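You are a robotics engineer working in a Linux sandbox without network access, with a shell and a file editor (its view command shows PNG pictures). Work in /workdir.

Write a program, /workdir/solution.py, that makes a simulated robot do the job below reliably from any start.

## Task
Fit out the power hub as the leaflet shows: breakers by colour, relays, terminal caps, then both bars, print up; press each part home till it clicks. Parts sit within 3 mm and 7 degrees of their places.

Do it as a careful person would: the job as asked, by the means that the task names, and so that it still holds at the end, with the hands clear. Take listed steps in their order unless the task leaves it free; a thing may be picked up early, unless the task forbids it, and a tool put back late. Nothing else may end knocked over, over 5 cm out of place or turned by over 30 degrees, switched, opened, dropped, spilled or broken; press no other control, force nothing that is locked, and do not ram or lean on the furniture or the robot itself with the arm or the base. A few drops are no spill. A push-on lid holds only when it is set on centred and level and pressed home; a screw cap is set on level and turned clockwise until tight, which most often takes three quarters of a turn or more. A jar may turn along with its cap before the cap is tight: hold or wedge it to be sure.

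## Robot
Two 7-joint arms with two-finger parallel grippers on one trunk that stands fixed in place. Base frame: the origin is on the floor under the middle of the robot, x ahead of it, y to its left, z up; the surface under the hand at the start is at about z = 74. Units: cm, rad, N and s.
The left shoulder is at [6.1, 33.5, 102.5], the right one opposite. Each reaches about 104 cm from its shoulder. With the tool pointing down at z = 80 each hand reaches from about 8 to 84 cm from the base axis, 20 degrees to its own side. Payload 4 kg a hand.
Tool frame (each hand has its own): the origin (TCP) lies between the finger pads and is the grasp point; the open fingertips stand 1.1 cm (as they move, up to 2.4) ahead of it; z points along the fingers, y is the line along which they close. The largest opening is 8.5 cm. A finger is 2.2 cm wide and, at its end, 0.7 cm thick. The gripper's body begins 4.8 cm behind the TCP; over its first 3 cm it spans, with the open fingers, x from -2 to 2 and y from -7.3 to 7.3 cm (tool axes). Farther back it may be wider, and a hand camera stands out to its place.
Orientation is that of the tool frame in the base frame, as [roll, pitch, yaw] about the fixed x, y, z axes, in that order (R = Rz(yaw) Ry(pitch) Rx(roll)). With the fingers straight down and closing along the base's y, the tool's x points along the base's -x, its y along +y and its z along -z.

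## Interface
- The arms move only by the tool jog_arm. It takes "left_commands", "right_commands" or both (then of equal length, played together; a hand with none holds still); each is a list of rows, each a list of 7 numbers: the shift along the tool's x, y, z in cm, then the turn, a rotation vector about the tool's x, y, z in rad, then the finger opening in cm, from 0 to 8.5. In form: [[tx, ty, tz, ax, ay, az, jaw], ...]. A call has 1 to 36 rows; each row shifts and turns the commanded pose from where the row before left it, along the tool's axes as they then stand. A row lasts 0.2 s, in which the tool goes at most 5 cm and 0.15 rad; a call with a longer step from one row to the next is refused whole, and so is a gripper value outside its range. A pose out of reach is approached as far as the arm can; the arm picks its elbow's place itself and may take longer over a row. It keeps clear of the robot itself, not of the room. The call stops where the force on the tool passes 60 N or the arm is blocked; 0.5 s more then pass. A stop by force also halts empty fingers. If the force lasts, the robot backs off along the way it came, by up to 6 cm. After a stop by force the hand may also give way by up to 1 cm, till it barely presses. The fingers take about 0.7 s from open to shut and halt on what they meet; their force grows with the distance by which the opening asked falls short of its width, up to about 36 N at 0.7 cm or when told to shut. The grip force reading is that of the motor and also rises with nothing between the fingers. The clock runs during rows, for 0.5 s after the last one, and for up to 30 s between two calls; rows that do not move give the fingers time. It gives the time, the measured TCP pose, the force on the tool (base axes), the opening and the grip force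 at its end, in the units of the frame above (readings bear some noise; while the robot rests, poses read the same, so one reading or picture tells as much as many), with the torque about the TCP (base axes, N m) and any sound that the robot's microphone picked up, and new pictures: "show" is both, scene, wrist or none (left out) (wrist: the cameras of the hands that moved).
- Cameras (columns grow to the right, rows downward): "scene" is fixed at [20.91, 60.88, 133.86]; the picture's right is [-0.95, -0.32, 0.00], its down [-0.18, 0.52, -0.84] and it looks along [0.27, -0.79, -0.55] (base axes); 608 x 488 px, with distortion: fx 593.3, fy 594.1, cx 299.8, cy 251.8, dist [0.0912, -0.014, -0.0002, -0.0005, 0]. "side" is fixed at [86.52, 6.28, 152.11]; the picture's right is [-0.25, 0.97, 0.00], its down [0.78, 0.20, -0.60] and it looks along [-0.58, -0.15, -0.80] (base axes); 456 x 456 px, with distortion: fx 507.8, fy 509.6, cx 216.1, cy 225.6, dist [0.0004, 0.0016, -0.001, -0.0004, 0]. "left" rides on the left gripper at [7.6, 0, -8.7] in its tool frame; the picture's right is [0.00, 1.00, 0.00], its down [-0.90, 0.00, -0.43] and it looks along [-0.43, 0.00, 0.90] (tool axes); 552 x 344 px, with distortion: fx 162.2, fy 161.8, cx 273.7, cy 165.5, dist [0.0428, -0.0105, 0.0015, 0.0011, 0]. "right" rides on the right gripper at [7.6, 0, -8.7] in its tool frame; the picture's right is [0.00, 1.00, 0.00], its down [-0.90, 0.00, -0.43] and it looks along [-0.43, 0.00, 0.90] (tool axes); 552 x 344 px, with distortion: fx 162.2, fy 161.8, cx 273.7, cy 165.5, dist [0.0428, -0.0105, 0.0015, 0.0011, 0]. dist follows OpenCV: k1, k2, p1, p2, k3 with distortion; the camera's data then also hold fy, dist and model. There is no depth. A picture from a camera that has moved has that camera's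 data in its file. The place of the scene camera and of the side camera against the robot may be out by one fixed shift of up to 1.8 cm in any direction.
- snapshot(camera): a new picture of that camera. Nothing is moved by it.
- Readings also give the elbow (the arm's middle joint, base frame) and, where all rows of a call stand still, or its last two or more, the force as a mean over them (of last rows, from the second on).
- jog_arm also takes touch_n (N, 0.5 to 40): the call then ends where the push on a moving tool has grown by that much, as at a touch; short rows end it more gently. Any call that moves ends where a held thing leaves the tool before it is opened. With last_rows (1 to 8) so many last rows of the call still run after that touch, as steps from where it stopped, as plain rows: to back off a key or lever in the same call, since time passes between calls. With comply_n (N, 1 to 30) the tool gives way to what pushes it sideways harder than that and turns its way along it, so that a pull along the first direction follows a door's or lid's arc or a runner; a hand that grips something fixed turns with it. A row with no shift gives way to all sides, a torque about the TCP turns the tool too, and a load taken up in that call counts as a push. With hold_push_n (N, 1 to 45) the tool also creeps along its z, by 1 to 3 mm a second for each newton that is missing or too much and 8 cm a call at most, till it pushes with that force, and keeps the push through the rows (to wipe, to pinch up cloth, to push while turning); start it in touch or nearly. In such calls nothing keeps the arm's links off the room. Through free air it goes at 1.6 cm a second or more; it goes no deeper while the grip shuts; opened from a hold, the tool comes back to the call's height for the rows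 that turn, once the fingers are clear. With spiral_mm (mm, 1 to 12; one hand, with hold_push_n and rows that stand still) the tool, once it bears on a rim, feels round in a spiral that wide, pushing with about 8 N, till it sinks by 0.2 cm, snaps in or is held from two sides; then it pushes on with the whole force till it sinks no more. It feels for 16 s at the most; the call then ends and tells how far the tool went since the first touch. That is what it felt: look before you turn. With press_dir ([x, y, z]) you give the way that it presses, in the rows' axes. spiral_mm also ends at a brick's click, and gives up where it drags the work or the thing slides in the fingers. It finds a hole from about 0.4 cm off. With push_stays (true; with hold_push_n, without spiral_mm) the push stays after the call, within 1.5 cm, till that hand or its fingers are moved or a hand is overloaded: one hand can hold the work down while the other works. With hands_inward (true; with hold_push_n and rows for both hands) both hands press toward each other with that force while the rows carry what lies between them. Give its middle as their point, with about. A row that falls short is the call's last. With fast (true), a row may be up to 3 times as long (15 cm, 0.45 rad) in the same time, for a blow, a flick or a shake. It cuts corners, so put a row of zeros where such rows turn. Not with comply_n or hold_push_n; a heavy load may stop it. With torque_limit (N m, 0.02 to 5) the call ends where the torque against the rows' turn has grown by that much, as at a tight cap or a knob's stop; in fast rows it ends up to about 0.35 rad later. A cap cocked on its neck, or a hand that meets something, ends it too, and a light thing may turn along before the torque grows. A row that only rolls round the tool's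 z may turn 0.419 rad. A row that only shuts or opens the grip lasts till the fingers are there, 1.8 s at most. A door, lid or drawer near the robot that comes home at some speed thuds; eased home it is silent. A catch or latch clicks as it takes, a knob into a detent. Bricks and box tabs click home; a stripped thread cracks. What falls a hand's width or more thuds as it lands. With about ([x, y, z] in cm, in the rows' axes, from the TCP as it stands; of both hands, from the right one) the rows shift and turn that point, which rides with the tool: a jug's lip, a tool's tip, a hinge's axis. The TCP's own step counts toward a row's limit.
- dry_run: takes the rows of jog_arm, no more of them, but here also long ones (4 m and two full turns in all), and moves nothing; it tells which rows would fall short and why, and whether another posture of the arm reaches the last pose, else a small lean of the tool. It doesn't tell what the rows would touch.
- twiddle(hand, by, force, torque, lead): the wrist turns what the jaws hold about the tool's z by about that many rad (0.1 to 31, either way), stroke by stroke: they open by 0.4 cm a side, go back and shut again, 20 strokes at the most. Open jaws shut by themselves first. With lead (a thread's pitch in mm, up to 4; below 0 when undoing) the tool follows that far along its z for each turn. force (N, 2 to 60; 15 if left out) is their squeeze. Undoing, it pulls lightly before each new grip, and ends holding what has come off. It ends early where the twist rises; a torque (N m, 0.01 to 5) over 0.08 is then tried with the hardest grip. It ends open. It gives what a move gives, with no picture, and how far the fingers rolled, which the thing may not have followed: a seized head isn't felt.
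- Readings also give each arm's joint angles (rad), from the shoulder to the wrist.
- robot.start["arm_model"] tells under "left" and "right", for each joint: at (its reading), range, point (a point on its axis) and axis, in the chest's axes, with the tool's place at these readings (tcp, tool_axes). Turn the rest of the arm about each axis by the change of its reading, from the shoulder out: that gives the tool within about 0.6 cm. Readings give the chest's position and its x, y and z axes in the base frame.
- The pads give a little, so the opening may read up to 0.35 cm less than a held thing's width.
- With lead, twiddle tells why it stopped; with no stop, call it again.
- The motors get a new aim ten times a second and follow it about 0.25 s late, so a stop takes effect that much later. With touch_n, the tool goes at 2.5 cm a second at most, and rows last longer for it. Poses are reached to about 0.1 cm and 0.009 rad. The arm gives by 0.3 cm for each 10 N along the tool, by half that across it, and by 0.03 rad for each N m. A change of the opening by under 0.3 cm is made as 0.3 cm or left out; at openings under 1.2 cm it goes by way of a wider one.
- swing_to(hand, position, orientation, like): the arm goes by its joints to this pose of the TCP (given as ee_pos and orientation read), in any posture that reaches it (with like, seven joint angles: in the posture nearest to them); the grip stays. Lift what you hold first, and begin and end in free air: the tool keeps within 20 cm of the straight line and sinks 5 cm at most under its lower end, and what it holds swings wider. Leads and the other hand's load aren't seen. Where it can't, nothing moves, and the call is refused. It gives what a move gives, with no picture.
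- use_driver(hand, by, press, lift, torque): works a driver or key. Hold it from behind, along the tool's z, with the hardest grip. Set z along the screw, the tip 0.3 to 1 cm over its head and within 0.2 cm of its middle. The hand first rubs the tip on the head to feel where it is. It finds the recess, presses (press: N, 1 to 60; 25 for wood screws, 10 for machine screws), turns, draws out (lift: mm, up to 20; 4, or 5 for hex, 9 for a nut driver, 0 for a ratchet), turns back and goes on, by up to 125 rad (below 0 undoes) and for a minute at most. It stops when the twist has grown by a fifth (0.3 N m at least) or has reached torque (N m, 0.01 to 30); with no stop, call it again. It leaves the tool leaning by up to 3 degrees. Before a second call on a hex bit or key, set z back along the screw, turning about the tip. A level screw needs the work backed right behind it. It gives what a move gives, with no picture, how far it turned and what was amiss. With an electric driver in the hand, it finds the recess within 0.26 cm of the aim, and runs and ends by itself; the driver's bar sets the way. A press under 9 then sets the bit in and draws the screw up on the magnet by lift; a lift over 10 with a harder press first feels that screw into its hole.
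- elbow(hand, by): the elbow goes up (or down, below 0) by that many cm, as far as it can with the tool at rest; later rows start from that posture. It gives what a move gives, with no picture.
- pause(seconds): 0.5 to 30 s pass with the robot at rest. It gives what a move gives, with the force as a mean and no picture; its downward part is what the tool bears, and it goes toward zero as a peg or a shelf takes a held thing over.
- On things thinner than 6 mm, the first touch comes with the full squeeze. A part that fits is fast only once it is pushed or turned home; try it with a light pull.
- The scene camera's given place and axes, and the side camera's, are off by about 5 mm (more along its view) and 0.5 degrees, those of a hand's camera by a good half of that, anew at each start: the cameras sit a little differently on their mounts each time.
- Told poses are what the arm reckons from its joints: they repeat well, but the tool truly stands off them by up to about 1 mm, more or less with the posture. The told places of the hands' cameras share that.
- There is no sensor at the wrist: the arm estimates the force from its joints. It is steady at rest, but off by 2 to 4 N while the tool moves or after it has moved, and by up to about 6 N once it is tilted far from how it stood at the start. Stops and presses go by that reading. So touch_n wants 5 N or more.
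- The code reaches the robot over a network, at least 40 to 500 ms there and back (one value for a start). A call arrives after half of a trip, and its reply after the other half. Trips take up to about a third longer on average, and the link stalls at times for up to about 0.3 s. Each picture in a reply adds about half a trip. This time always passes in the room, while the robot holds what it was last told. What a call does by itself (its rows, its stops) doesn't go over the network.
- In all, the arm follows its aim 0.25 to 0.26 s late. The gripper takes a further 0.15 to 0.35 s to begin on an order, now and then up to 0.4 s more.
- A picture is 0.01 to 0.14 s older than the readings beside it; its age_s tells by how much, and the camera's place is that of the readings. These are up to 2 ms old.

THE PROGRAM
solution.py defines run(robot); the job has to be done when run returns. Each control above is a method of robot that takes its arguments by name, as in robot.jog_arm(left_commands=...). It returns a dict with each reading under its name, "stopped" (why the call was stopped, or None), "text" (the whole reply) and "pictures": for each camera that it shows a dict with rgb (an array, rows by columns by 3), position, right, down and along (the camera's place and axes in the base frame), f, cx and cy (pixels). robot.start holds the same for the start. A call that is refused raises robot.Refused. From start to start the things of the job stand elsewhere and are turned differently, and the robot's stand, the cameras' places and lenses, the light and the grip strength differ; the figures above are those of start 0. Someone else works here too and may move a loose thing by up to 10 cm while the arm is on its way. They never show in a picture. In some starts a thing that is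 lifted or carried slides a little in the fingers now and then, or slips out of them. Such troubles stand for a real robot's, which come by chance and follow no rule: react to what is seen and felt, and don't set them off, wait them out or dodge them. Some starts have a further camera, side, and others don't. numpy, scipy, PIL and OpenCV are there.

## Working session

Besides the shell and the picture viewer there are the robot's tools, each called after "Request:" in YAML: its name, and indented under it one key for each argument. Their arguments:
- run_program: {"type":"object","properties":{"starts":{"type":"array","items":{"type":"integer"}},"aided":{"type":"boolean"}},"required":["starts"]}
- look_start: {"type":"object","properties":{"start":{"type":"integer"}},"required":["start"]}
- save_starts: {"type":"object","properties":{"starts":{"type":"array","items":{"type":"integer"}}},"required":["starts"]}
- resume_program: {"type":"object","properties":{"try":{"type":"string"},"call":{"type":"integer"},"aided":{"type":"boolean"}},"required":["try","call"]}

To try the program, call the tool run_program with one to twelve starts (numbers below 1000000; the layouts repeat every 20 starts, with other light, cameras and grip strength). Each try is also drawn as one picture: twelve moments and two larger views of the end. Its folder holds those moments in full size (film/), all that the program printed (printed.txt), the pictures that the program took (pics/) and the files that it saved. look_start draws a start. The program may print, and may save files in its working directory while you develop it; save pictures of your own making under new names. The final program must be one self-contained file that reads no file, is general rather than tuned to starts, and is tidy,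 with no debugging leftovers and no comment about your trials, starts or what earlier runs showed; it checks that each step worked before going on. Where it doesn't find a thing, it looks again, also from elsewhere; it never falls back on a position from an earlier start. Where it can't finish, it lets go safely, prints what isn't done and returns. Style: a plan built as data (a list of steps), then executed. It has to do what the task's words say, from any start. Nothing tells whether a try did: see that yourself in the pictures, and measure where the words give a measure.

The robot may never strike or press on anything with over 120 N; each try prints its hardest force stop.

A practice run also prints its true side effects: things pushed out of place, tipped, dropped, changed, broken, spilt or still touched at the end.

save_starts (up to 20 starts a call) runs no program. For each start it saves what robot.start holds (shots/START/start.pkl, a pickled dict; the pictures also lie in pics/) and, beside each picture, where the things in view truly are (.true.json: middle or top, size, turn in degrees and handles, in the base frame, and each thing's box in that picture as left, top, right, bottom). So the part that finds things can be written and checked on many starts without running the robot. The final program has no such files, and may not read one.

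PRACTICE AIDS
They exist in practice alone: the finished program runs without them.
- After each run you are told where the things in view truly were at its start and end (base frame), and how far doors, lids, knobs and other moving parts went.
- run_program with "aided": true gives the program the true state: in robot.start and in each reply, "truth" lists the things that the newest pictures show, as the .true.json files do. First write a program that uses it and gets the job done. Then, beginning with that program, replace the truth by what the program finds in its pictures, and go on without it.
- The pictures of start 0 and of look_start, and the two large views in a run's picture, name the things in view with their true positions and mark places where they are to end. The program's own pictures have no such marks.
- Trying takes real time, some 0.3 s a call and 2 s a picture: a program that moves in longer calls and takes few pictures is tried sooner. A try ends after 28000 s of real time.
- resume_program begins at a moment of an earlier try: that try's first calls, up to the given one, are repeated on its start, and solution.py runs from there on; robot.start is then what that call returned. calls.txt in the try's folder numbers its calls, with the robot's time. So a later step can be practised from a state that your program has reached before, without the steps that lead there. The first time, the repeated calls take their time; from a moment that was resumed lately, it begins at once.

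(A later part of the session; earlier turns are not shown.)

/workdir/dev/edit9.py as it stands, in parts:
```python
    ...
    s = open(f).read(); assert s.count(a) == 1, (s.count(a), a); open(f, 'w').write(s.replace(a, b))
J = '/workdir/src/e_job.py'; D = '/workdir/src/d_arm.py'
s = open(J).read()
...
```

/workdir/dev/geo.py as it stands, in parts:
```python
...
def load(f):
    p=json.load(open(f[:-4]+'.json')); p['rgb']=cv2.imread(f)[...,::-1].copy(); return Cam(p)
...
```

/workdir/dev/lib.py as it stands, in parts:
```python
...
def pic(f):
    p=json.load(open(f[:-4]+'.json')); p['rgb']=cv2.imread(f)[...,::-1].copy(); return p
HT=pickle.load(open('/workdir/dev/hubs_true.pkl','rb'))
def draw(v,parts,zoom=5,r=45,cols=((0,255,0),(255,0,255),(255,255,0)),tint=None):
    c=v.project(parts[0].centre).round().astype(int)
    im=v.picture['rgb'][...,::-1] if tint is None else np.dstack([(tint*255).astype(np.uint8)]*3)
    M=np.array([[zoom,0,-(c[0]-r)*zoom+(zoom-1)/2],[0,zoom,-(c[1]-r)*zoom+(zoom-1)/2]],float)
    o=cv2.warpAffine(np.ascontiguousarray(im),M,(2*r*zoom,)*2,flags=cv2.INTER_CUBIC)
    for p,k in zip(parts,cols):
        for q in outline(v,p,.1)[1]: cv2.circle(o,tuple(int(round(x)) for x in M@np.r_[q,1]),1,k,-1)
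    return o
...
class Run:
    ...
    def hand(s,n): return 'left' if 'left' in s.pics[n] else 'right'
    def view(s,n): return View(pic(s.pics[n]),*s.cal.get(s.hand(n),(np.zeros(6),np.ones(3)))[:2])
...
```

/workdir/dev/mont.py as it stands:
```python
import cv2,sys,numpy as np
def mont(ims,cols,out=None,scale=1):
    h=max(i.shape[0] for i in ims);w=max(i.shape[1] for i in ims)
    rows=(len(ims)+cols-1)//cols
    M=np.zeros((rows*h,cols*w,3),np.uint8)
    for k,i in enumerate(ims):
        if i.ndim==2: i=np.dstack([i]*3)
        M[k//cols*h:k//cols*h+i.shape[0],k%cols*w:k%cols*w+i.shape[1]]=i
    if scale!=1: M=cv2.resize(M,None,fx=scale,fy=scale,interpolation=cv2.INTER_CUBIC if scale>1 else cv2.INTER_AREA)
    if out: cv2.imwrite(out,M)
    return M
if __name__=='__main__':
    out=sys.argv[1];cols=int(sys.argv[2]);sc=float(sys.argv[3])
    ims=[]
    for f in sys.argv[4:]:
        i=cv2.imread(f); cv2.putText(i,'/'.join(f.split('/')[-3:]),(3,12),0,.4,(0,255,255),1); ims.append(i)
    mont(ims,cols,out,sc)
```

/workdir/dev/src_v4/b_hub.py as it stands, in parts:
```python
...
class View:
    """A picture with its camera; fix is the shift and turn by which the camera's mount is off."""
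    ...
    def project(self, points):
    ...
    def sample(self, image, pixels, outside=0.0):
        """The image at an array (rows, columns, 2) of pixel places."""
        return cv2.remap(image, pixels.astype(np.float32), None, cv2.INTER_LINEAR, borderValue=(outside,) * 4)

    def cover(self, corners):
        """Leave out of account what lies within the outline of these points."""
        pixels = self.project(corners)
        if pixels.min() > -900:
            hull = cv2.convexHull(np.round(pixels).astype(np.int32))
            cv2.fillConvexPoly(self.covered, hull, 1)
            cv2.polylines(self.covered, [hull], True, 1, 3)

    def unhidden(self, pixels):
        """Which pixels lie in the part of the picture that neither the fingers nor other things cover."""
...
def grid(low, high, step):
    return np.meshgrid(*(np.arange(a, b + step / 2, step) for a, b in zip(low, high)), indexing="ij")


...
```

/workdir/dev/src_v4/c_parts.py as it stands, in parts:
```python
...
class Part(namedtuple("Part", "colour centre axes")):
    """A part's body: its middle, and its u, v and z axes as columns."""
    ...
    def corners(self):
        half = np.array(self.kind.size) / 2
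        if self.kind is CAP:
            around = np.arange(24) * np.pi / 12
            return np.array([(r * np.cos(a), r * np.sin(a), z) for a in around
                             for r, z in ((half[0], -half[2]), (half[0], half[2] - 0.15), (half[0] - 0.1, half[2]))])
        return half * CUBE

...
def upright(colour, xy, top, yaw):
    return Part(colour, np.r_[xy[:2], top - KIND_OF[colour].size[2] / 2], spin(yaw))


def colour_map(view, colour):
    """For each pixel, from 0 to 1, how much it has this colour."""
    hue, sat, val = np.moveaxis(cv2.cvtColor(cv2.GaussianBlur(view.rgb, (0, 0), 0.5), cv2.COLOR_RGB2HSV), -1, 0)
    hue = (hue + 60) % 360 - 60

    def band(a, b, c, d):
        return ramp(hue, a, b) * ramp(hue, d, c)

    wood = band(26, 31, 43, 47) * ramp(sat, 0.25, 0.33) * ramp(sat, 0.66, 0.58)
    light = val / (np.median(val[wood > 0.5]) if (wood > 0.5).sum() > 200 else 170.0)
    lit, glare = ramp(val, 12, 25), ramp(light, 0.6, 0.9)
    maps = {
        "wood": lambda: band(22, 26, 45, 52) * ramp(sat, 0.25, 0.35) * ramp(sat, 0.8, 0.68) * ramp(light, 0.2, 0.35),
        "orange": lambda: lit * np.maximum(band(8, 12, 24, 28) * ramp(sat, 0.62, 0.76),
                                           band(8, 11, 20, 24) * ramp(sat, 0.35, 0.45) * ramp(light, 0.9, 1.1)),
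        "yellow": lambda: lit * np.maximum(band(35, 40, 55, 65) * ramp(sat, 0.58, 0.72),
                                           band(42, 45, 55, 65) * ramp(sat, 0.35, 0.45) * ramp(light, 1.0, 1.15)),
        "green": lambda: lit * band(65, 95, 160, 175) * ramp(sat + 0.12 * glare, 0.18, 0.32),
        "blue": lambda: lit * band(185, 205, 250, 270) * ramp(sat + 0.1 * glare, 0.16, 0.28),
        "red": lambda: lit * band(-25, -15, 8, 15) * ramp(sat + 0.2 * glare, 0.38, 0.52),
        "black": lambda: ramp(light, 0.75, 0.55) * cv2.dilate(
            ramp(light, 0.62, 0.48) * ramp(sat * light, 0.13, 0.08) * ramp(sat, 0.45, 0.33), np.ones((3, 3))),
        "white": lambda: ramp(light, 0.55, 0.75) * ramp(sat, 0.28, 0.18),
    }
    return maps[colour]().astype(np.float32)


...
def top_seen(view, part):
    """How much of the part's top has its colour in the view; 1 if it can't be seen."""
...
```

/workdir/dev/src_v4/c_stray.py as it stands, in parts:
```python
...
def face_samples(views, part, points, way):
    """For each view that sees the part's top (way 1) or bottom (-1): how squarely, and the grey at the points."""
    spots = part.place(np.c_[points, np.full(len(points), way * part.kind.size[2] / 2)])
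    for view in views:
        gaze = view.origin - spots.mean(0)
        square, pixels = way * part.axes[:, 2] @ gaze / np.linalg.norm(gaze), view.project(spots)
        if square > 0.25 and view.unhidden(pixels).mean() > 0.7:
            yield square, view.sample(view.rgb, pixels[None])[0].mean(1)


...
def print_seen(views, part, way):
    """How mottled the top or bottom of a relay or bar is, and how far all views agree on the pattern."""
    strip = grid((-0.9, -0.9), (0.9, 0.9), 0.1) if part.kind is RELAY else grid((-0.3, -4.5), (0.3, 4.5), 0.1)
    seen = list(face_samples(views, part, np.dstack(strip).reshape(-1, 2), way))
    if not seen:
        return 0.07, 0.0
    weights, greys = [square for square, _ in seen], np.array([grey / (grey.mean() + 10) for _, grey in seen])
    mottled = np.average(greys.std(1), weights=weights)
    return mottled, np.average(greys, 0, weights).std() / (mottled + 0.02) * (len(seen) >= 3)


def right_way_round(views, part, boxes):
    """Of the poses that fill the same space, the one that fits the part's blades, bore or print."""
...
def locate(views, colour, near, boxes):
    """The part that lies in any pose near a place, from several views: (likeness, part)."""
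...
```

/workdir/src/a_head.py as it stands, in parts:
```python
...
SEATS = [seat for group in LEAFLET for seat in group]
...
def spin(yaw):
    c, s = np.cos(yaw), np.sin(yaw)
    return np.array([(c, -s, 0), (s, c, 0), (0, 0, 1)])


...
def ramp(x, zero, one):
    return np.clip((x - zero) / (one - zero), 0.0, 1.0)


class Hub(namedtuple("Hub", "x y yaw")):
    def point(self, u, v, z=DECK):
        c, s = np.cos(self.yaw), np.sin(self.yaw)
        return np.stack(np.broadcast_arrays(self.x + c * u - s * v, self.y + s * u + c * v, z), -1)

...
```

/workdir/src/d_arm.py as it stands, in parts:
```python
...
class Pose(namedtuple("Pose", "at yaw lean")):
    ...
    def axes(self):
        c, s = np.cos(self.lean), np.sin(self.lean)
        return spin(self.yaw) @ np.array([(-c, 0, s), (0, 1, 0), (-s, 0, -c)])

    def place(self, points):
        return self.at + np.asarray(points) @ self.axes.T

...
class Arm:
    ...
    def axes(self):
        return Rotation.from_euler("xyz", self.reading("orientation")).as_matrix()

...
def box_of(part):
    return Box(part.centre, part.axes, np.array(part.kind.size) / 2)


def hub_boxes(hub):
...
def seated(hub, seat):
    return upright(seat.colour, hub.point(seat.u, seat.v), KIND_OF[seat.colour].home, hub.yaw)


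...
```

View /workdir/v/bars28.png

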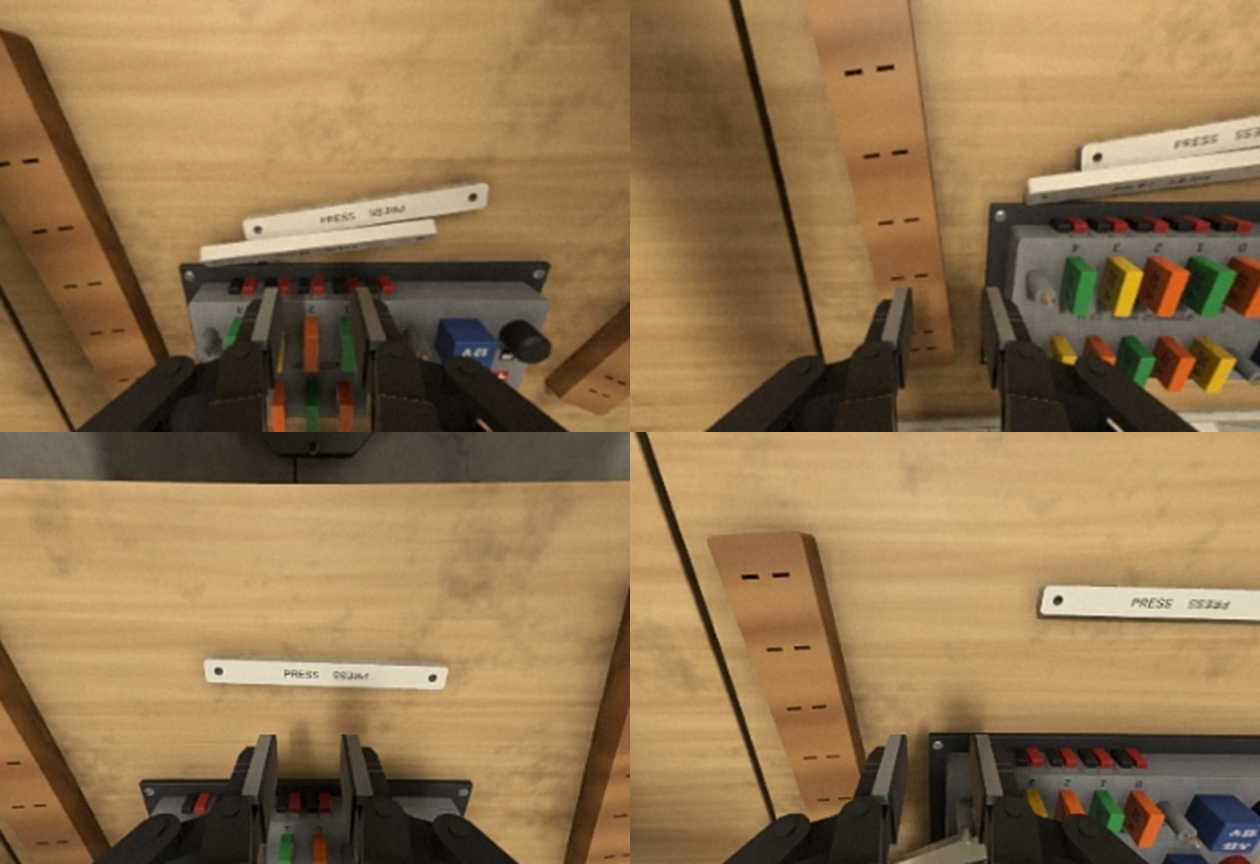

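```bash
cd /workdir; for s in 41 48; do echo "--- $s"; awk '/DROPPED/{p=1} p' runs/028_start$s/log.txt | grep -v "gripped 0\|  lead\|  held\|^==\|  look" | sed 's/array//g; s/  */ /g' | cut -c1-130 | sed -n 3,20p; done; cat dev/lib.py; grep -n "class View" -A62 src/b_hub.py
```

```text
--- 41
 spots [49. -4. 76.] [(1.5, ([47.6, -5.3])), (1.2, ([47.6, -1.5])), (0.9, ([47.6, 1.1])), (0.8, ([53.6, -5.3]))]
 inspect right 4 at [47.6 -5.3 76.3] score 0.62 [47.58 -5. 76.4 ] tilt 0 foot 75.90 []
 inspect right 4 at [47.6 -1.5 76.3] score 0.62 [47.59 -5. 76.4 ] tilt 0 foot 75.90 []
 spots [52. -1. 76.] [(0.9, ([47.4, 3.7])), (0.8, ([53.6, -5.3])), (0.8, ([53.6, -1.9])), (0.8, ([53.6, 1.3]))]
 inspect right 4 at [47.4 3.7 76.3] score 0.56 [47.58 3.22 76.4 ] tilt 0 foot 75.90 []
 inspect right 4 at [53.6 -5.3 76.3] score 0.48 [53.26 -4.85 76.56] tilt 162 foot 75.41 []
 spots [ 60. -10. 76.] [(0.7, ([ 66.6, -16.1])), (0.3, ([52.8, 4.1])), (0.1, ([65. , 9.9]))]
 inspect right 4 at [ 66.6 -16.1 76.3] score 0.51 [ 66.89 -16.38 78.38] tilt 11 foot 76.36 []
 inspect left 4 at [52.8 4.1 76.3] score 0.46 [53.17 3.09 76.71] tilt 173 foot 76.06 []
 spots [36. -1. 76.] [(1.0, ([ 24.6, -15.6])), (0.8, ([24.7, 13.4])), (0.8, ([43.2, -4.5])), (0.7, ([24.7, 16.6]))]
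 inspect right 4 at [ 24.6 -15.6 76.3] score 0.00 None []
 inspect left 4 at [24.7 13.4 76.3] score 0.00 None []
 spots [ 49. -21. 76.] [(0.5, ([ 51. , -11.9])), (0.5, ([ 51.2, -11.9])), (0.1, ([43.8, -4.9]))]
 inspect right 4 at [ 51. -11.9 76.3] score 0.47 [51.31 -9.98 74.7 ] tilt 18 foot 73.90 []
 inspect right 4 at [ 51.2 -11.9 76.3] score 0.52 [ 54.72 -11.95 77.08] tilt 28 foot 76.15 []
 spots [60. 8. 76.] [(0.9, ([65.2, 9.5])), (0.7, ([52.8, 7.7])), (0.7, ([52.6, 7.7])), (0.7, ([52.4, 7.7]))]
 inspect left 4 at [65.2 9.5 76.3] score 0.57 [65.73 9.77 74.58] tilt 14 foot 73.73 []
Could not yet fit the white bar at -3.8 cm in the far row: the white part can't be gripped
--- 48
 spots [65. -6. 76.] [(1.3, ([ 68.6, -13.2])), (1.1, ([ 71. , -14.8])), (1.1, ([62.7, -5.2])), (0.9, ([62.7, -1. ]))]
 inspect right 4 at [ 68.6 -13.2 76.3] score 0.51 [ 68.74 -13.12 78.21] tilt 19 foot 75.29 []
 inspect right 4 at [ 71. -14.8 76.3] score 0.42 [ 69.5 -13.63 77.31] tilt 12 foot 75.44 []
 spots [68. -1. 76.] [(1.1, ([62.7, 3.8])), (1.1, ([62.7, 1.2])), (1.0, ([62.7, -1.4])), (1.0, ([62.7, -5.2]))]
 inspect right 4 at [62.7 3.8 76.3] score 0.00 None []
 inspect right 4 at [62.7 1.2 76.3] score 0.00 None []
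 spots [ 76. -10. 76.] [(0.8, ([83.3, -6.1])), (0.3, ([68.3, 4.2])), (0.3, ([78.9, 6.5]))]
 inspect right 1 at [83.3 -6.1 76.3] score 0.00 None []
 inspect left 4 at [68.3 4.2 76.3] score 0.40 [68.49 3.36 76.4 ] tilt 180 foot 75.90 []
 spots [52. -1. 76.] []
 spots [ 65. -21. 76.] [(0.3, ([62.5, -4.6]))]
 inspect right 4 at [62.5 -4.6 76.3] score 0.00 None []
 spots [76. 8. 76.] [(1.0, ([79.3, 7.3])), (0.7, ([68.7, 1. ])), (0.7, ([85.5, 8.7])), (0.6, ([68.5, -2.6]))]
 inspect left 3 at [79.3 7.3 76.3] score 0.59 [79.9 7.47 75.2 ] tilt 0 foot 74.70 []
Could not yet fit the white bar at -3.8 cm in the far row: the white part can't be gripped
loose whi:9.00:79.9,7.5,20 whi:0.80:51.1,0.6,-1 whi:0.24:69.8,-17.3,73 whi:0.22:72.8,-17.4,80
racks [(([56.9, 23. , 75. ]), np.float64(101.6), np.float64(14.1)), (([ 60.2, -22. , 75. ]), np.float64(94.4), np.float64(14.1))]
loose whi:9.00:79.9,7.5,20 whi:0.80:51.1,0.6,-1 whi:0.30:81.4,19.3,141 whi:0.24:69.8,-17.3,73 whi:0.22:72.8,-17.4,80
import glob,json,pickle,cv2,numpy as np,time,sys
src=''.join(open(f).read() for f in sorted(glob.glob('/workdir/src/[a-z]_*.py')))
exec(compile(src,'sol','exec'))
from mont import mont
np.set_printoptions(precision=3,suppress=True,linewidth=160)
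def pic(f):
    p=json.load(open(f[:-4]+'.json')); p['rgb']=cv2.imread(f)[...,::-1].copy(); return p
HT=pickle.load(open('/workdir/dev/hubs_true.pkl','rb'))
def draw(v,parts,zoom=5,r=45,cols=((0,255,0),(255,0,255),(255,255,0)),tint=None):
    c=v.project(parts[0].centre).round().astype(int)
    im=v.picture['rgb'][...,::-1] if tint is None else np.dstack([(tint*255).astype(np.uint8)]*3)
    M=np.array([[zoom,0,-(c[0]-r)*zoom+(zoom-1)/2],[0,zoom,-(c[1]-r)*zoom+(zoom-1)/2]],float)
    o=cv2.warpAffine(np.ascontiguousarray(im),M,(2*r*zoom,)*2,flags=cv2.INTER_CUBIC)
    for p,k in zip(parts,cols):
        for q in outline(v,p,.1)[1]: cv2.circle(o,tuple(int(round(x)) for x in M@np.r_[q,1]),1,k,-1)
    return o
COL={'relay':'blue','retaining bar':'white'}
col=lambda t:COL.get(t['name'],t['name'].split()[0])
class Run:
    def __init__(s,d):
        import re,os
        s.d=d; s.L={n:(name,k,r) for n,name,k,r in pickle.load(open(d+'/log.pkl','rb'))}
        s.start=int(re.search(r'start(\d+)',d).group(1)); s.hub0=Hub(*HT[s.start%20],0); s.cal={}
        s.pics={int(os.path.basename(f).split('_')[0]):f for f in sorted(glob.glob(d+'/pics/*.png')) if 'left' in f or 'right' in f}; s.pics.pop(0,None)
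        s.pics=dict(zip([n for n,(name,k,r) in s.L.items() if k.get('show','none')!='none' or name=='snapshot'],[s.pics[n] for n in sorted(s.pics)]))
        txt=open(d+('/log.txt' if os.path.exists(d+'/log.txt') else '/printed.txt')).read()
        for h in('left','right'):
            m=re.search(r'cal %s \[(.*?)\] \[(.*?)\] \[(.*?)\]'%h,txt,re.S)
            if m: f,hb,w=[np.array(g.split(),float) for g in m.groups()]; s.cal[h]=(f,w,Hub(*hb))
    def hand(s,n): return 'left' if 'left' in s.pics[n] else 'right'
    def view(s,n): return View(pic(s.pics[n]),*s.cal.get(s.hand(n),(np.zeros(6),np.ones(3)))[:2])
    def reply(s,n):
        while 'clock' not in s.L[n][2]: n-=1
        return s.L[n][2]
    def tool(s,n):
        r=s.reply(n);h=s.hand(n); return np.array(r[h+'_ee_pos']),Rotation.from_euler('xyz',r[h+'_orientation']).as_matrix()
    def holding(s,n): return s.reply(n)[s.hand(n)+'_gripper_force']>15 and s.reply(n)[s.hand(n)+'_finger_gap']>.5
    def near(s,n,drop=3):
        p=s.tool(n)[0]-[0,0,drop]; t=min(s.L[n][2]['truth'],key=lambda t:np.linalg.norm(np.array(t['centre'])-p)); return t,np.linalg.norm(np.array(t['centre'])-p)
    def part(s,n,t):
        c=col(t); off=np.r_[np.array(s.cal[s.hand(n)][2][:2])-s.hub0[:2],0]
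        return Part(c,np.array(t['centre'])+off+[0,0,KIND_OF[c].blades/2],spin(np.radians(t['yaw'])+np.pi/2))
4:class View:
5-    """A picture with its camera; fix is the shift and turn by which the camera's mount is off."""
6-
7-    def __init__(self, picture, fix=np.zeros(6), white=np.ones(3)):
8-        self.picture, self.white = picture, white
9-        left, _, right = np.linalg.svd(np.array([picture[k] for k in ("right", "down", "along")], float))
10-        told = left @ right
11-        self.axes = Rotation.from_rotvec(fix[3:]).as_matrix() @ told
12-        self.origin = np.asarray(picture["position"], float) + fix[:3] @ told
13-        self.focal = np.array([picture["f"], picture.get("fy", picture["f"])])
14-        self.centre = np.array([picture["cx"], picture["cy"]])
15-        self.dist = np.asarray(picture.get("dist", np.zeros(5)), float)
16-        self.covered = np.zeros(picture["rgb"].shape[:2], np.uint8)
17-        self._rgb = None
18-
19-    @property
20-    def rgb(self):
21-        if self._rgb is None:
22-            self._rgb = (self.picture["rgb"] / self.white).astype(np.float32)
23-        return self._rgb
24-
25-    def project(self, points):
26-        q = (np.asarray(points, float) - self.origin) @ self.axes.T
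27-        x, y = np.moveaxis(q[..., :2] / np.maximum(q[..., 2:], 1e-3), -1, 0)
28-        r2 = x * x + y * y
29-        k1, k2, p1, p2, k3 = self.dist
30-        bounded = np.minimum(r2, 4.5)
31-        gain = 1 + bounded * (k1 + bounded * (k2 + bounded * k3))
32-        bent = np.stack([x * gain + 2 * p1 * x * y + p2 * (r2 + 2 * x * x),
33-                         y * gain + 2 * p2 * x * y + p1 * (r2 + 2 * y * y)], -1)
34-        return np.where(r2[..., None] < 4.5, bent * self.focal + self.centre, -999.0)
35-
36-    def sample(self, image, pixels, outside=0.0):
37-        """The image at an array (rows, columns, 2) of pixel places."""
38-        return cv2.remap(image, pixels.astype(np.float32), None, cv2.INTER_LINEAR, borderValue=(outside,) * 4)
39-
40-    def cover(self, corners):
41-        """Leave out of account what lies within the outline of these points."""
42-        pixels = self.project(corners)
43-        if pixels.min() > -900:
44-            hull = cv2.convexHull(np.round(pixels).astype(np.int32))
45-            cv2.fillConvexPoly(self.covered, hull, 1)
46-            cv2.polylines(self.covered, [hull], True, 1, 3)
47-
48-    def unhidden(self, pixels):
49-        """Which pixels lie in the part of the picture that neither the fingers nor other things cover."""
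50-        x, y = np.moveaxis((pixels - self.centre) / self.focal, -1, 0)
51-        height, width = self.picture["rgb"].shape[:2]
52-        inside = (pixels > 2).all(-1) & (pixels[..., 0] < width - 3) & (pixels[..., 1] < height - 3)
53-        columns, rows = np.moveaxis(np.clip(np.round(pixels), 0, (width - 1, height - 1)).astype(int), -1, 0)
54-        return inside & (y < 0.06 + 0.3 * ramp(np.abs(x), 0.6, 1.0)) & (self.covered[rows, columns] == 0)
55-
56-
57-def grid(low, high, step):
58-    return np.meshgrid(*(np.arange(a, b + step / 2, step) for a, b in zip(low, high)), indexing="ij")
59-
60-
61-def peak(score):
62-    """Place of a score map's highest value, finer than its cells, and that value."""
63-    at = np.array(np.unravel_index(score.argmax(), score.shape))
64-    fine = at.astype(float)
65-    for axis, step in enumerate(np.eye(2, dtype=int)):
66-        if not 0 < at[axis] < score.shape[axis] - 1:
```

```bash
cd /workdir/dev; cat > t30.py <<'E'
from lib import *
def true_bars(l):
    out={}
    for f in glob.glob(f'/workdir/shots/{l}/**/*.true.json',recursive=True):
        d=json.load(open(f)); 
        for t in (d if isinstance(d,list) else d['things']):
            if 'bar' in t['name']: out[str(t['centre'])]=Part('white',np.array(t['centre']),spin(np.radians(t['yaw'])+np.pi/2))
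    return list(out.values())
def maps(view):
    hue, sat, val = np.moveaxis(cv2.cvtColor(cv2.GaussianBlur(view.rgb, (0, 0), 0.5), cv2.COLOR_RGB2HSV), -1, 0)
    hue = (hue + 60) % 360 - 60
    wood = ramp(hue,26,31)*ramp(hue,47,43)* ramp(sat, 0.25, 0.33) * ramp(sat, 0.66, 0.58)
    return (val / np.median(val[wood > 0.5])).astype(np.float32), sat
for d in sorted(glob.glob('../runs/02[0168]_start*')+glob.glob('../runs/019_start*')):
    try: R=Run(d)
    except Exception as e: continue
    if len(R.cal)<2: continue
    B=[];D=[];S=[];SD=[]
    for n in list(R.pics)[2:40]:
        v=R.view(n); light,sat=maps(v); hub=R.cal[R.hand(n)][2]
        px=v.project(hub.point(*grid((-1.8,-10),(1.8,8),0.4))); ok=v.unhidden(px)
        if ok.mean()>.5 and v.origin[2]<108: D.append(np.percentile(v.sample(light,px)[ok],85)); SD.append(np.median(v.sample(sat,px)[ok]))
        for b in true_bars(R.start%20):
            u,w=grid((-.4,-6.2),(.4,6.2),.2); px=v.project(b.place(np.dstack([u,w,0*u+.5]))); ok=v.unhidden(px)
            if ok.mean()>.8 and v.origin[2]<108 and np.median(v.sample(sat,px)[ok])<.25: B.append(np.percentile(v.sample(light,px)[ok],35)); S.append(np.median(v.sample(sat,px)[ok]))
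    print(d[8:],'deck',np.percentile(D,[5,50,95]).round(2),np.median(SD).round(2),'bar',np.percentile(B,[5,50,95]).round(2),np.median(S).round(2))
E
python3 t30.py
```

```text
019_start170 deck [0.83 0.87 0.96] 0.01 bar [1.16 1.27 1.38] 0.09
019_start172 deck [0.83 0.87 0.92] 0.01 bar [1.19 1.33 1.42] 0.09
019_start174 deck [0.8  0.9  0.98] 0.01 bar [1.18 1.3  1.49] 0.07
019_start176 deck [0.81 0.89 1.  ] 0.01 bar [1.25 1.3  1.46] 0.1
019_start177 deck [0.83 0.87 1.05] 0.02 bar [1.31 1.34 1.43] 0.07
019_start179 deck [0.82 0.86 0.94] 0.01 bar [1.21 1.29 1.33] 0.1
020_start170 deck [0.82 0.86 0.95] 0.01 bar [1.16 1.33 1.43] 0.1
020_start176 deck [0.81 0.89 1.  ] 0.01 bar [1.24 1.3  1.47] 0.09
020_start179 deck [0.8  0.86 0.94] 0.01 bar [1.19 1.27 1.33] 0.1
021_start176 deck [0.81 0.89 1.  ] 0.01 bar [1.24 1.3  1.47] 0.09
021_start183 deck [0.88 0.9  0.95] 0.01 bar [1.19 1.24 1.34] 0.09
021_start188 deck [0.82 0.86 0.91] 0.01 bar [1.22 1.32 1.45] 0.09
026_start35 deck [0.85 0.92 1.01] 0.01 bar [0.98 1.11 1.21] 0.1
026_start55 deck [0.84 0.91 0.95] 0.01 bar [1.09 1.2  1.28] 0.09
026_start75 deck [0.84 0.89 0.94] 0.01 bar [1.11 1.2  1.28] 0.1
028_start41 deck [0.9  0.97 1.06] 0.01 bar [1.3  1.36 1.56] 0.08
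028_start46 deck [0.86 0.9  0.96] 0.01 bar [1.31 1.35 1.48] 0.07
028_start48 deck [0.82 0.88 0.93] 0.01 bar [1.27 1.32 1.46] 0.08
028_start57 deck [0.81 0.86 0.97] 0.01 bar [1.23 1.35 1.4 ] 0.09
```

```bash
cd /workdir/dev; cat > t31.py <<'E'
from lib import *
def new(view):
    rgb=cv2.GaussianBlur(view.rgb, (0, 0), 0.5)
    hue, sat, val = np.moveaxis(cv2.cvtColor(rgb, cv2.COLOR_RGB2HSV), -1, 0)
    hue = (hue + 60) % 360 - 60
    wood = ramp(hue,26,31)*ramp(hue,47,43)* ramp(sat, 0.25, 0.33) * ramp(sat, 0.66, 0.58)
    light=val / np.median(val[wood > 0.5])
    warm=(rgb[...,0]-rgb[...,2])/(val+1)
    return np.maximum(ramp(light,1.0,1.15),ramp(light,0.65,0.9)*ramp(warm,0.03,0.07))*ramp(sat,0.28,0.18)
rows=[]
for s,ks in ((41,(0,2)),(48,(1,2)),(46,(0,))):
    R=Run(f'../runs/028_start{s}')
    n0=[n for n,(name,k,r) in R.L.items() if name=='jog_arm' and len(k.get('left_commands',k.get('right_commands')))==3 and 2.6<k.get('left_commands',k.get('right_commands'))[0][6]<2.9 and n>200 and not any(k.get('left_commands',k.get('right_commands'))[0][:6])][0]
    ns=[n for n in R.pics if n>n0]; print(s,n0,ns[:6])
    for k in ks:
        v=R.view(ns[k]); c=np.s_[30:230,90:460]
        g=lambda t:np.dstack([(t[c]*255).astype(np.uint8)]*3)
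        rows.append(np.hstack([v.picture['rgb'][c][...,::-1],g(colour_map(v,'white')),g(new(v))]))
cv2.imwrite('../v/white.png',np.vstack(rows))
E
python3 t31.py
```

```text
41 242 [245, 246, 247, 248, 249, 250]
48 264 [266, 267, 268, 269, 270, 271]
46 266 [269, 270, 271, 272, 273, 274]
```

View /workdir/v/white.png

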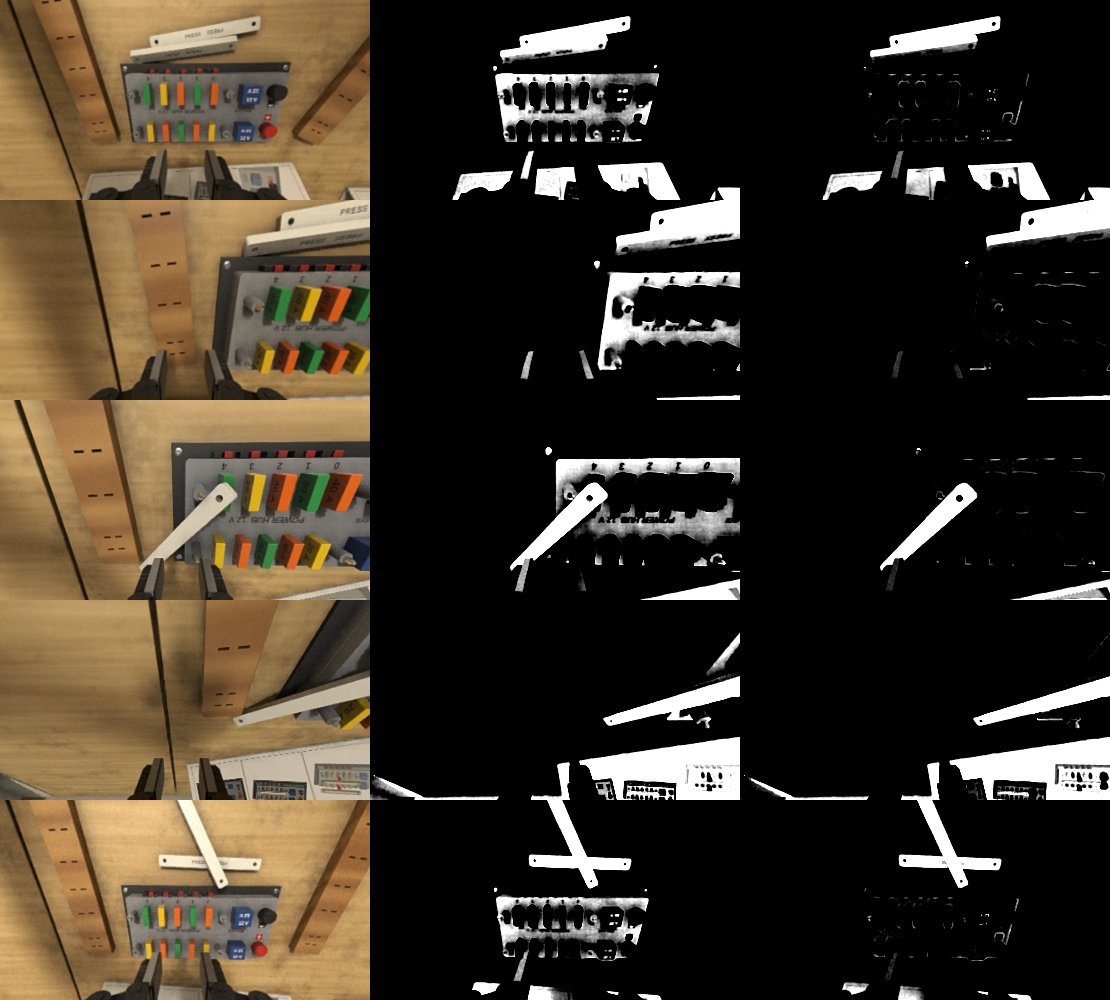

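```bash
cd /workdir/dev; cat > t32.py <<'E'
from lib import *
R=Run('../runs/028_start46')
ns=list(R.pics); print(ns[-45:])
p=Part('white',np.array([41.43,11.24,74.5]),spin(np.pi/2))
ims=[]
for n in ns:
    if 305<=n<=316:
        v=R.view(n); print(n,v.origin.round(1), np.round(print_seen([v],p,1),3))
        if 308<n<315: ims.append(v.picture['rgb'][20:220,90:460,::-1])
v=R.view(ns[-1]); ims=ims[:5]+[v.picture['rgb'][20:220,90:460,::-1]]
cv2.imwrite('../v/t.png',np.vstack([np.hstack(ims[:3]),np.hstack(ims[3:6])]))
E
python3 t32.py
```

```text
[270, 271, 272, 273, 274, 275, 276, 277, 278, 279, 280, 281, 282, 283, 284, 285, 286, 287, 289, 290, 291, 292, 296, 301, 302, 303, 304, 305, 308, 310, 324, 328, 334, 335, 336, 337, 338, 343, 344, 345, 346, 347, 350, 352, 361]
305 [34.2 10.8 90.1] [0.07 0.  ]
308 [34.2 10.9 85.7] [0.07 0.  ]
310 [ 65.6 -11.8  93. ] [0.07 0.  ]Traceback (most recent call last):
  File "/workdir/dev/t32.py", line 11, in <module>
    cv2.imwrite('../v/t.png',np.vstack([np.hstack(ims[:3]),np.hstack(ims[3:6])]))
                                                           ~~~~~~~~~^^^^^^^^^^
    return _nx.concatenate(arrs, 1, dtype=dtype, casting=casting)
           ~~~~~~~~~~~~~~~^^^^^^^^^^^^^^^^^^^^^^^^^^^^^^^^^^^^^^^
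ValueError: need at least one array to concatenate
```

View /workdir/v/t.png

```text
The path /workdir/v/t.png does not exist. Please provide a valid path.
```

```bash
cd /workdir/dev; cat > t32.py <<'E'
from lib import *
R=Run('../runs/028_start46')
p=Part('white',np.array([41.43,11.24,74.5]),spin(np.pi/2))
ims=[]
for n in (301,302,303,304,305,361):
    v=R.view(n); print(n,v.origin.round(1), np.round(print_seen([v],p,1),3))
    ims.append(v.picture['rgb'][20:220,90:460,::-1])
cv2.imwrite('../v/t.png',np.vstack([np.hstack(ims[:3]),np.hstack(ims[3:6])]))
E
python3 t32.py
```

```text
301 [34.3 10.9 93.3] [0.09 0.  ]
302 [39.1 -2.7 93.3] [0.036 0.   ]
303 [44.5 11.  93.3] [0.369 0.   ]
304 [39.  24.5 93.3] [0.03 0.  ]
305 [34.2 10.8 90.1] [0.07 0.  ]
361 [59.3 -4.5 97.3] [0.07 0.  ]
```

View /workdir/v/t.png

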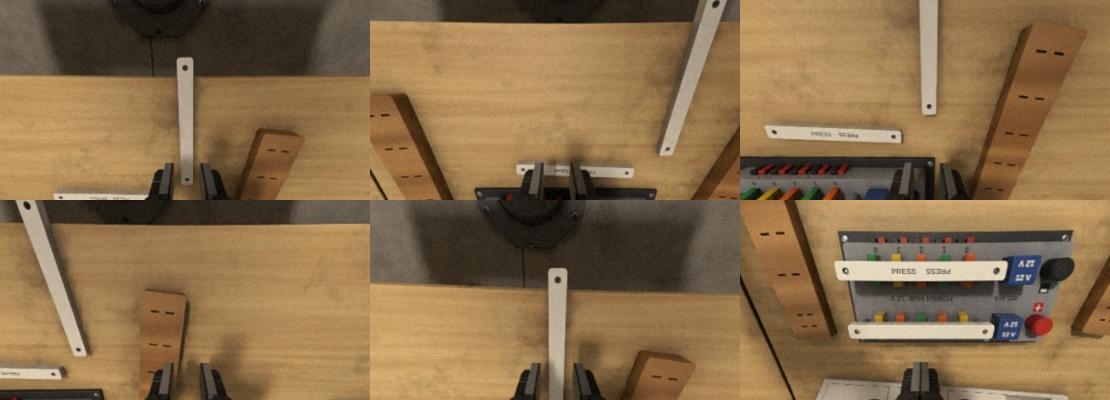

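```bash
cd /workdir; cat > dev/edit10.py <<'E'
def sub(f, a, b):
    s = open(f).read(); assert s.count(a) == 1, (s.count(a), a); open(f, 'w').write(s.replace(a, b))
J = '/workdir/src/e_job.py'; D = '/workdir/src/d_arm.py'; P = '/workdir/src/c_parts.py'; S = '/workdir/src/c_stray.py'
sub(P, '''    hue, sat, val = np.moveaxis(cv2.cvtColor(cv2.GaussianBlur(view.rgb, (0, 0), 0.5), cv2.COLOR_RGB2HSV), -1, 0)
    hue = (hue + 60) % 360 - 60
''', '''    rgb = cv2.GaussianBlur(view.rgb, (0, 0), 0.5)
    hue, sat, val = np.moveaxis(cv2.cvtColor(rgb, cv2.COLOR_RGB2HSV), -1, 0)
    hue, warmth = (hue + 60) % 360 - 60, (rgb[..., 0] - rgb[..., 2]) / (val + 1)
''')
sub(P, '''        "white": lambda: ramp(light, 0.55, 0.75) * ramp(sat, 0.28, 0.18),
''', '''        "white": lambda: ramp(sat, 0.28, 0.18) * np.maximum(ramp(light, 1.0, 1.15),
                                                            ramp(light, 0.6, 0.85) * ramp(warmth, 0.03, 0.07)),
''')
sub(S, '''        if square > 0.25 and view.unhidden(pixels).mean() > 0.7:
            yield square, view.sample(view.rgb, pixels[None])[0].mean(1)
''', '''        seen, grey = view.unhidden(pixels), view.sample(view.rgb, pixels[None])[0].mean(1)
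        if square > 0.25 and seen.mean() > 0.7:
            yield square, np.where(seen, grey, np.median(grey[seen]))
''')
sub(S, "grid((-0.3, -4.5), (0.3, 4.5), 0.1)", "grid((-0.3, -3.3), (0.3, 3.3), 0.1)")
E
python3 dev/edit10.py; cd dev; cat > t33.py <<'E'
from lib import *
# print measure in the last check views
for d in sorted(glob.glob('../runs/02[0168]_start*')+glob.glob('../runs/019_start*')+glob.glob('../runs/01[4-7]_start*')):
    try: R=Run(d)
    except Exception as e: continue
    if len(R.cal)<2 or 'fitted out' not in open(d+'/log.txt').read(): continue
    n=list(R.pics)[-1]; v=R.view(n); hub=R.cal[R.hand(n)][2]
    print(d[8:],[(round(float(print_seen([v],seated(hub,s),1)[0]),3),round(top_seen(v,seated(hub,s)),2)) for s in SEATS[14:]],end='; ')
print()
def test(s,ns,place,fitted=14,others=()):
    R=Run(f'../runs/028_start{s}'); hub=R.cal[R.hand(ns[0])][2]
    boxes=hub_boxes(hub)+[box_of(seated(hub,x)) for x in SEATS[:fitted]]
    views=[R.view(n) for n in ns]
    for v in views:
        for o in others: v.cover(o.place(o.corners()))
    sc,p=locate(views,'white',np.array(place),boxes+[box_of(o) for o in others])
    print(s,round(sc,2),locate.log,p and (p.centre.round(2),p.axes[:,1].round(2),p.axes[:,2].round(2),round(p.foot,2)),right_way_round.log)
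    return [draw(v,[p],2,90) for v in views]
ims=[test(48,[267,268,269,270],[68.6,-13.2,76.3]),test(46,[301,302,303,304],[41.4,11.1,75.2])]
R=Run('../runs/028_start41'); print([(n,R.view(n).origin.round(0)[:2].tolist()) for n in R.pics if 245<=n<=250])
ims.append(test(41,[246,247,248,249],[43.5,-4.5,76.3],others=[upright('white',np.array([42.2,-1.3]),75,np.radians(5))]))
cv2.imwrite('../v/t.png',cv2.resize(np.vstack([np.hstack(r) for r in ims]),None,fx=.8,fy=.8))
E
python3 t33.py
```

```text
014_start10 [(0.135, 1.0), (0.134, 1.0)]; 014_start12 [(0.092, 1.0), (0.104, 1.0)]; 014_start15 [(0.175, 0.99), (0.189, 0.97)]; 014_start16 [(0.162, 0.96), (0.145, 1.0)]; 014_start19 [(0.106, 1.0), (0.114, 1.0)]; 014_start4 [(0.102, 1.0), (0.116, 1.0)]; 015_start122 [(0.119, 0.98), (0.127, 0.96)]; 015_start123 [(0.171, 0.99), (0.169, 0.99)]; 015_start125 [(0.173, 0.99), (0.18, 0.98)]; 015_start127 [(0.086, 1.0), (0.004, 1.0)]; 016_start152 [(0.07, 1.0), (0.347, 0.02)]; 017_start140 [(0.07, 1.0), (0.07, 1.0)]; 017_start141 [(0.07, 1.0), (0.183, 0.0)]; 017_start145 [(0.354, 0.0), (0.07, 0.0)]; 017_start149 [(0.07, 1.0), (0.07, 1.0)]; 017_start157 [(0.07, 1.0), (0.298, 0.0)]; 019_start170 [(0.095, 1.0), (0.104, 1.0)]; 019_start172 [(0.132, 1.0), (0.131, 1.0)]; 019_start174 [(0.108, 1.0), (0.112, 0.99)]; 019_start177 [(0.114, 1.0), (0.108, 1.0)]; 019_start179 [(0.114, 1.0), (0.12, 1.0)]; 020_start170 [(0.1, 1.0), (0.105, 1.0)]; 021_start183 [(0.102, 1.0), (0.126, 1.0)]; 021_start188 [(0.117, 1.0), (0.108, 1.0)]; 026_start35 [(0.108, 1.0), (0.134, 1.0)]; 026_start55 [(0.136, 1.0), (0.146, 0.99)]; 026_start75 [(0.12, 1.0), (0.126, 1.0)]; 028_start46 [(0.01, 1.0), (0.136, 1.0)]; 028_start57 [(0.107, 1.0), (0.118, 1.0)]; 
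48 0.85 0.80 0.90 (array([ 69.92, -13.99,  77.48]), array([ 0.75, -0.56, -0.35]), array([-0.  ,  0.53, -0.85]), np.float64(73.96)) [0.07, 0.01]
46 0.88 0.84 0.93 (array([41.43, 11.23, 74.5 ]), array([ 1.  ,  0.02, -0.  ]), array([-0.,  0., -1.]), np.float64(74.0)) [0.07, 0.02]
[(245, [45.0, -4.0]), (246, [41.0, -5.0]), (247, [46.0, -18.0]), (248, [51.0, -5.0]), (249, [46.0, 7.0]), (250, [41.0, -2.0])]
41 0.39 0.48 0.31 (array([42.37, -4.5 , 74.8 ]), array([-0.24,  0.97,  0.  ]), array([-0.97, -0.24,  0.  ]), np.float64(74.0)) [0.07, 0.07]
```

View /workdir/v/t.png

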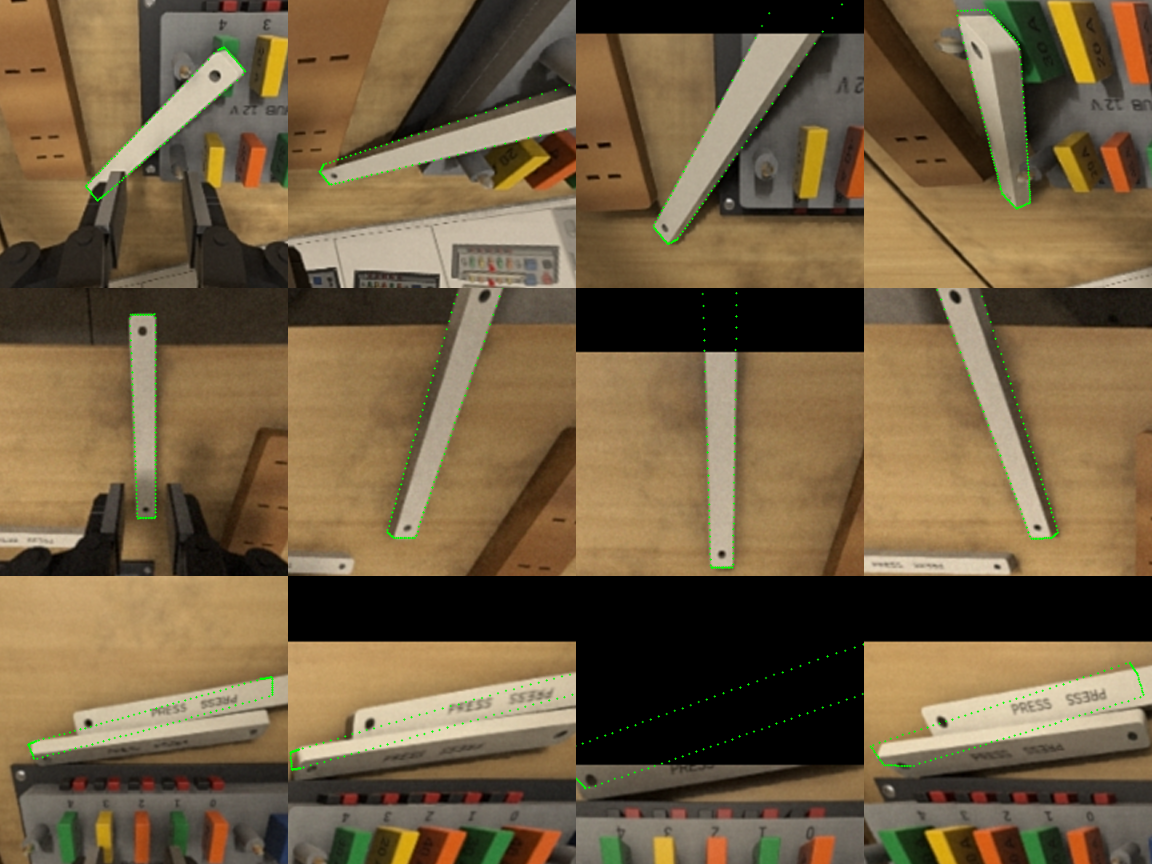

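```bash
cd /workdir/dev; cat > t34.py <<'E'
from lib import *
for d in sorted(glob.glob('../runs/025_start*')+glob.glob('../runs/018_start*')+glob.glob('../runs/017_start*')):
    f=sorted(f for f in glob.glob(d+'/pics/*.png'))[-1]; v=View(pic(f)); hub=Hub(*HT[int(d.split('start')[1])%20],0)
    print(d[8:],[round(float(print_seen([v],seated(hub,s),1)[0]),2) for s in SEATS[14:]],end='; ')
print()
def test(s,ns,place,fitted=14,others=()):
    R=Run(f'../runs/028_start{s}'); hub=R.cal[R.hand(ns[0])][2]
    boxes=hub_boxes(hub)+[box_of(seated(hub,x)) for x in SEATS[:fitted]]
    views=[R.view(n) for n in ns]
    for v in views:
        for o in others: v.cover(o.place(o.corners()))
    sc,p=locate(views,'white',np.array(place),boxes+[box_of(o) for o in others])
    print(s,round(sc,2),locate.log,p and (p.centre.round(2),p.axes[:,1].round(2),p.axes[:,2].round(2),round(p.foot,2)),right_way_round.log)
for ns in ([246,247,248,249],[250,251,252,253]):
    test(41,ns,[43.5,-4.5,76.3]); test(41,ns,[42,-2,76.3])
    test(41,ns,[43.5,-4.5,76.3],others=[upright('white',np.array([41.6,-1.4]),75,np.radians(8))])
E
python3 t34.py
```

```text
017_start140 [0.07, 0.07]; 017_start141 [0.07, 0.07]; 017_start145 [0.33, 0.15]; 017_start149 [0.07, 0.07]; 017_start157 [0.07, 0.35]; 018_start200 [0.15, 0.15]; 018_start201 [0.1, 0.12]; 018_start202 [0.1, 0.12]; 018_start203 [0.14, 0.14]; 018_start204 [0.09, 0.11]; 018_start205 [0.1, 0.11]; 018_start206 [0.13, 0.14]; 018_start207 [0.08, 0.16]; 018_start208 [0.15, 0.13]; 018_start209 [0.15, 0.18]; 025_start210 [0.1, 0.12]; 025_start211 [0.1, 0.11]; 025_start212 [0.11, 0.12]; 025_start213 [0.07, 0.25]; 025_start214 [0.14, 0.12]; 025_start215 [0.13, 0.15]; 025_start216 [0.15, 0.11]; 025_start217 [0.1, 0.1]; 025_start218 [0.12, 0.13]; 025_start219 [0.12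, 0.12]; 
41 0.58 0.62 0.54 (array([41.47, -1.32, 74.55]), array([-0.15,  0.99, -0.01]), array([0.15, 0.03, 0.99]), np.float64(73.84)) [0.12, 0.07]
41 0.69 0.62 0.76 (array([41.48, -1.34, 74.5 ]), array([-0.15,  0.99,  0.  ]), array([-0., -0.,  1.]), np.float64(74.0)) [0.13, 0.07]
41 0.48 0.54 0.42 (array([43.06, -4.37, 74.8 ]), array([-0.15,  0.99,  0.  ]), array([-0.99, -0.15,  0.  ]), np.float64(74.0)) [0.07, 0.07]
41 0.48 0.57 0.38 (array([41.79, -1.27, 74.5 ]), array([-0.19,  0.98,  0.  ]), array([-0., -0.,  1.]), np.float64(74.0)) [0.1, 0.07]
41 0.7 0.63 0.77 (array([41.5 , -1.31, 74.5 ]), array([-0.15,  0.99,  0.  ]), array([-0., -0.,  1.]), np.float64(74.0)) [0.12, 0.07]
41 0.46 0.55 0.37 (array([43.34, -4.38, 74.8 ]), array([-0.12,  0.99, -0.  ]), array([-0.99, -0.12,  0.  ]), np.float64(74.0)) [0.07, 0.07]
```

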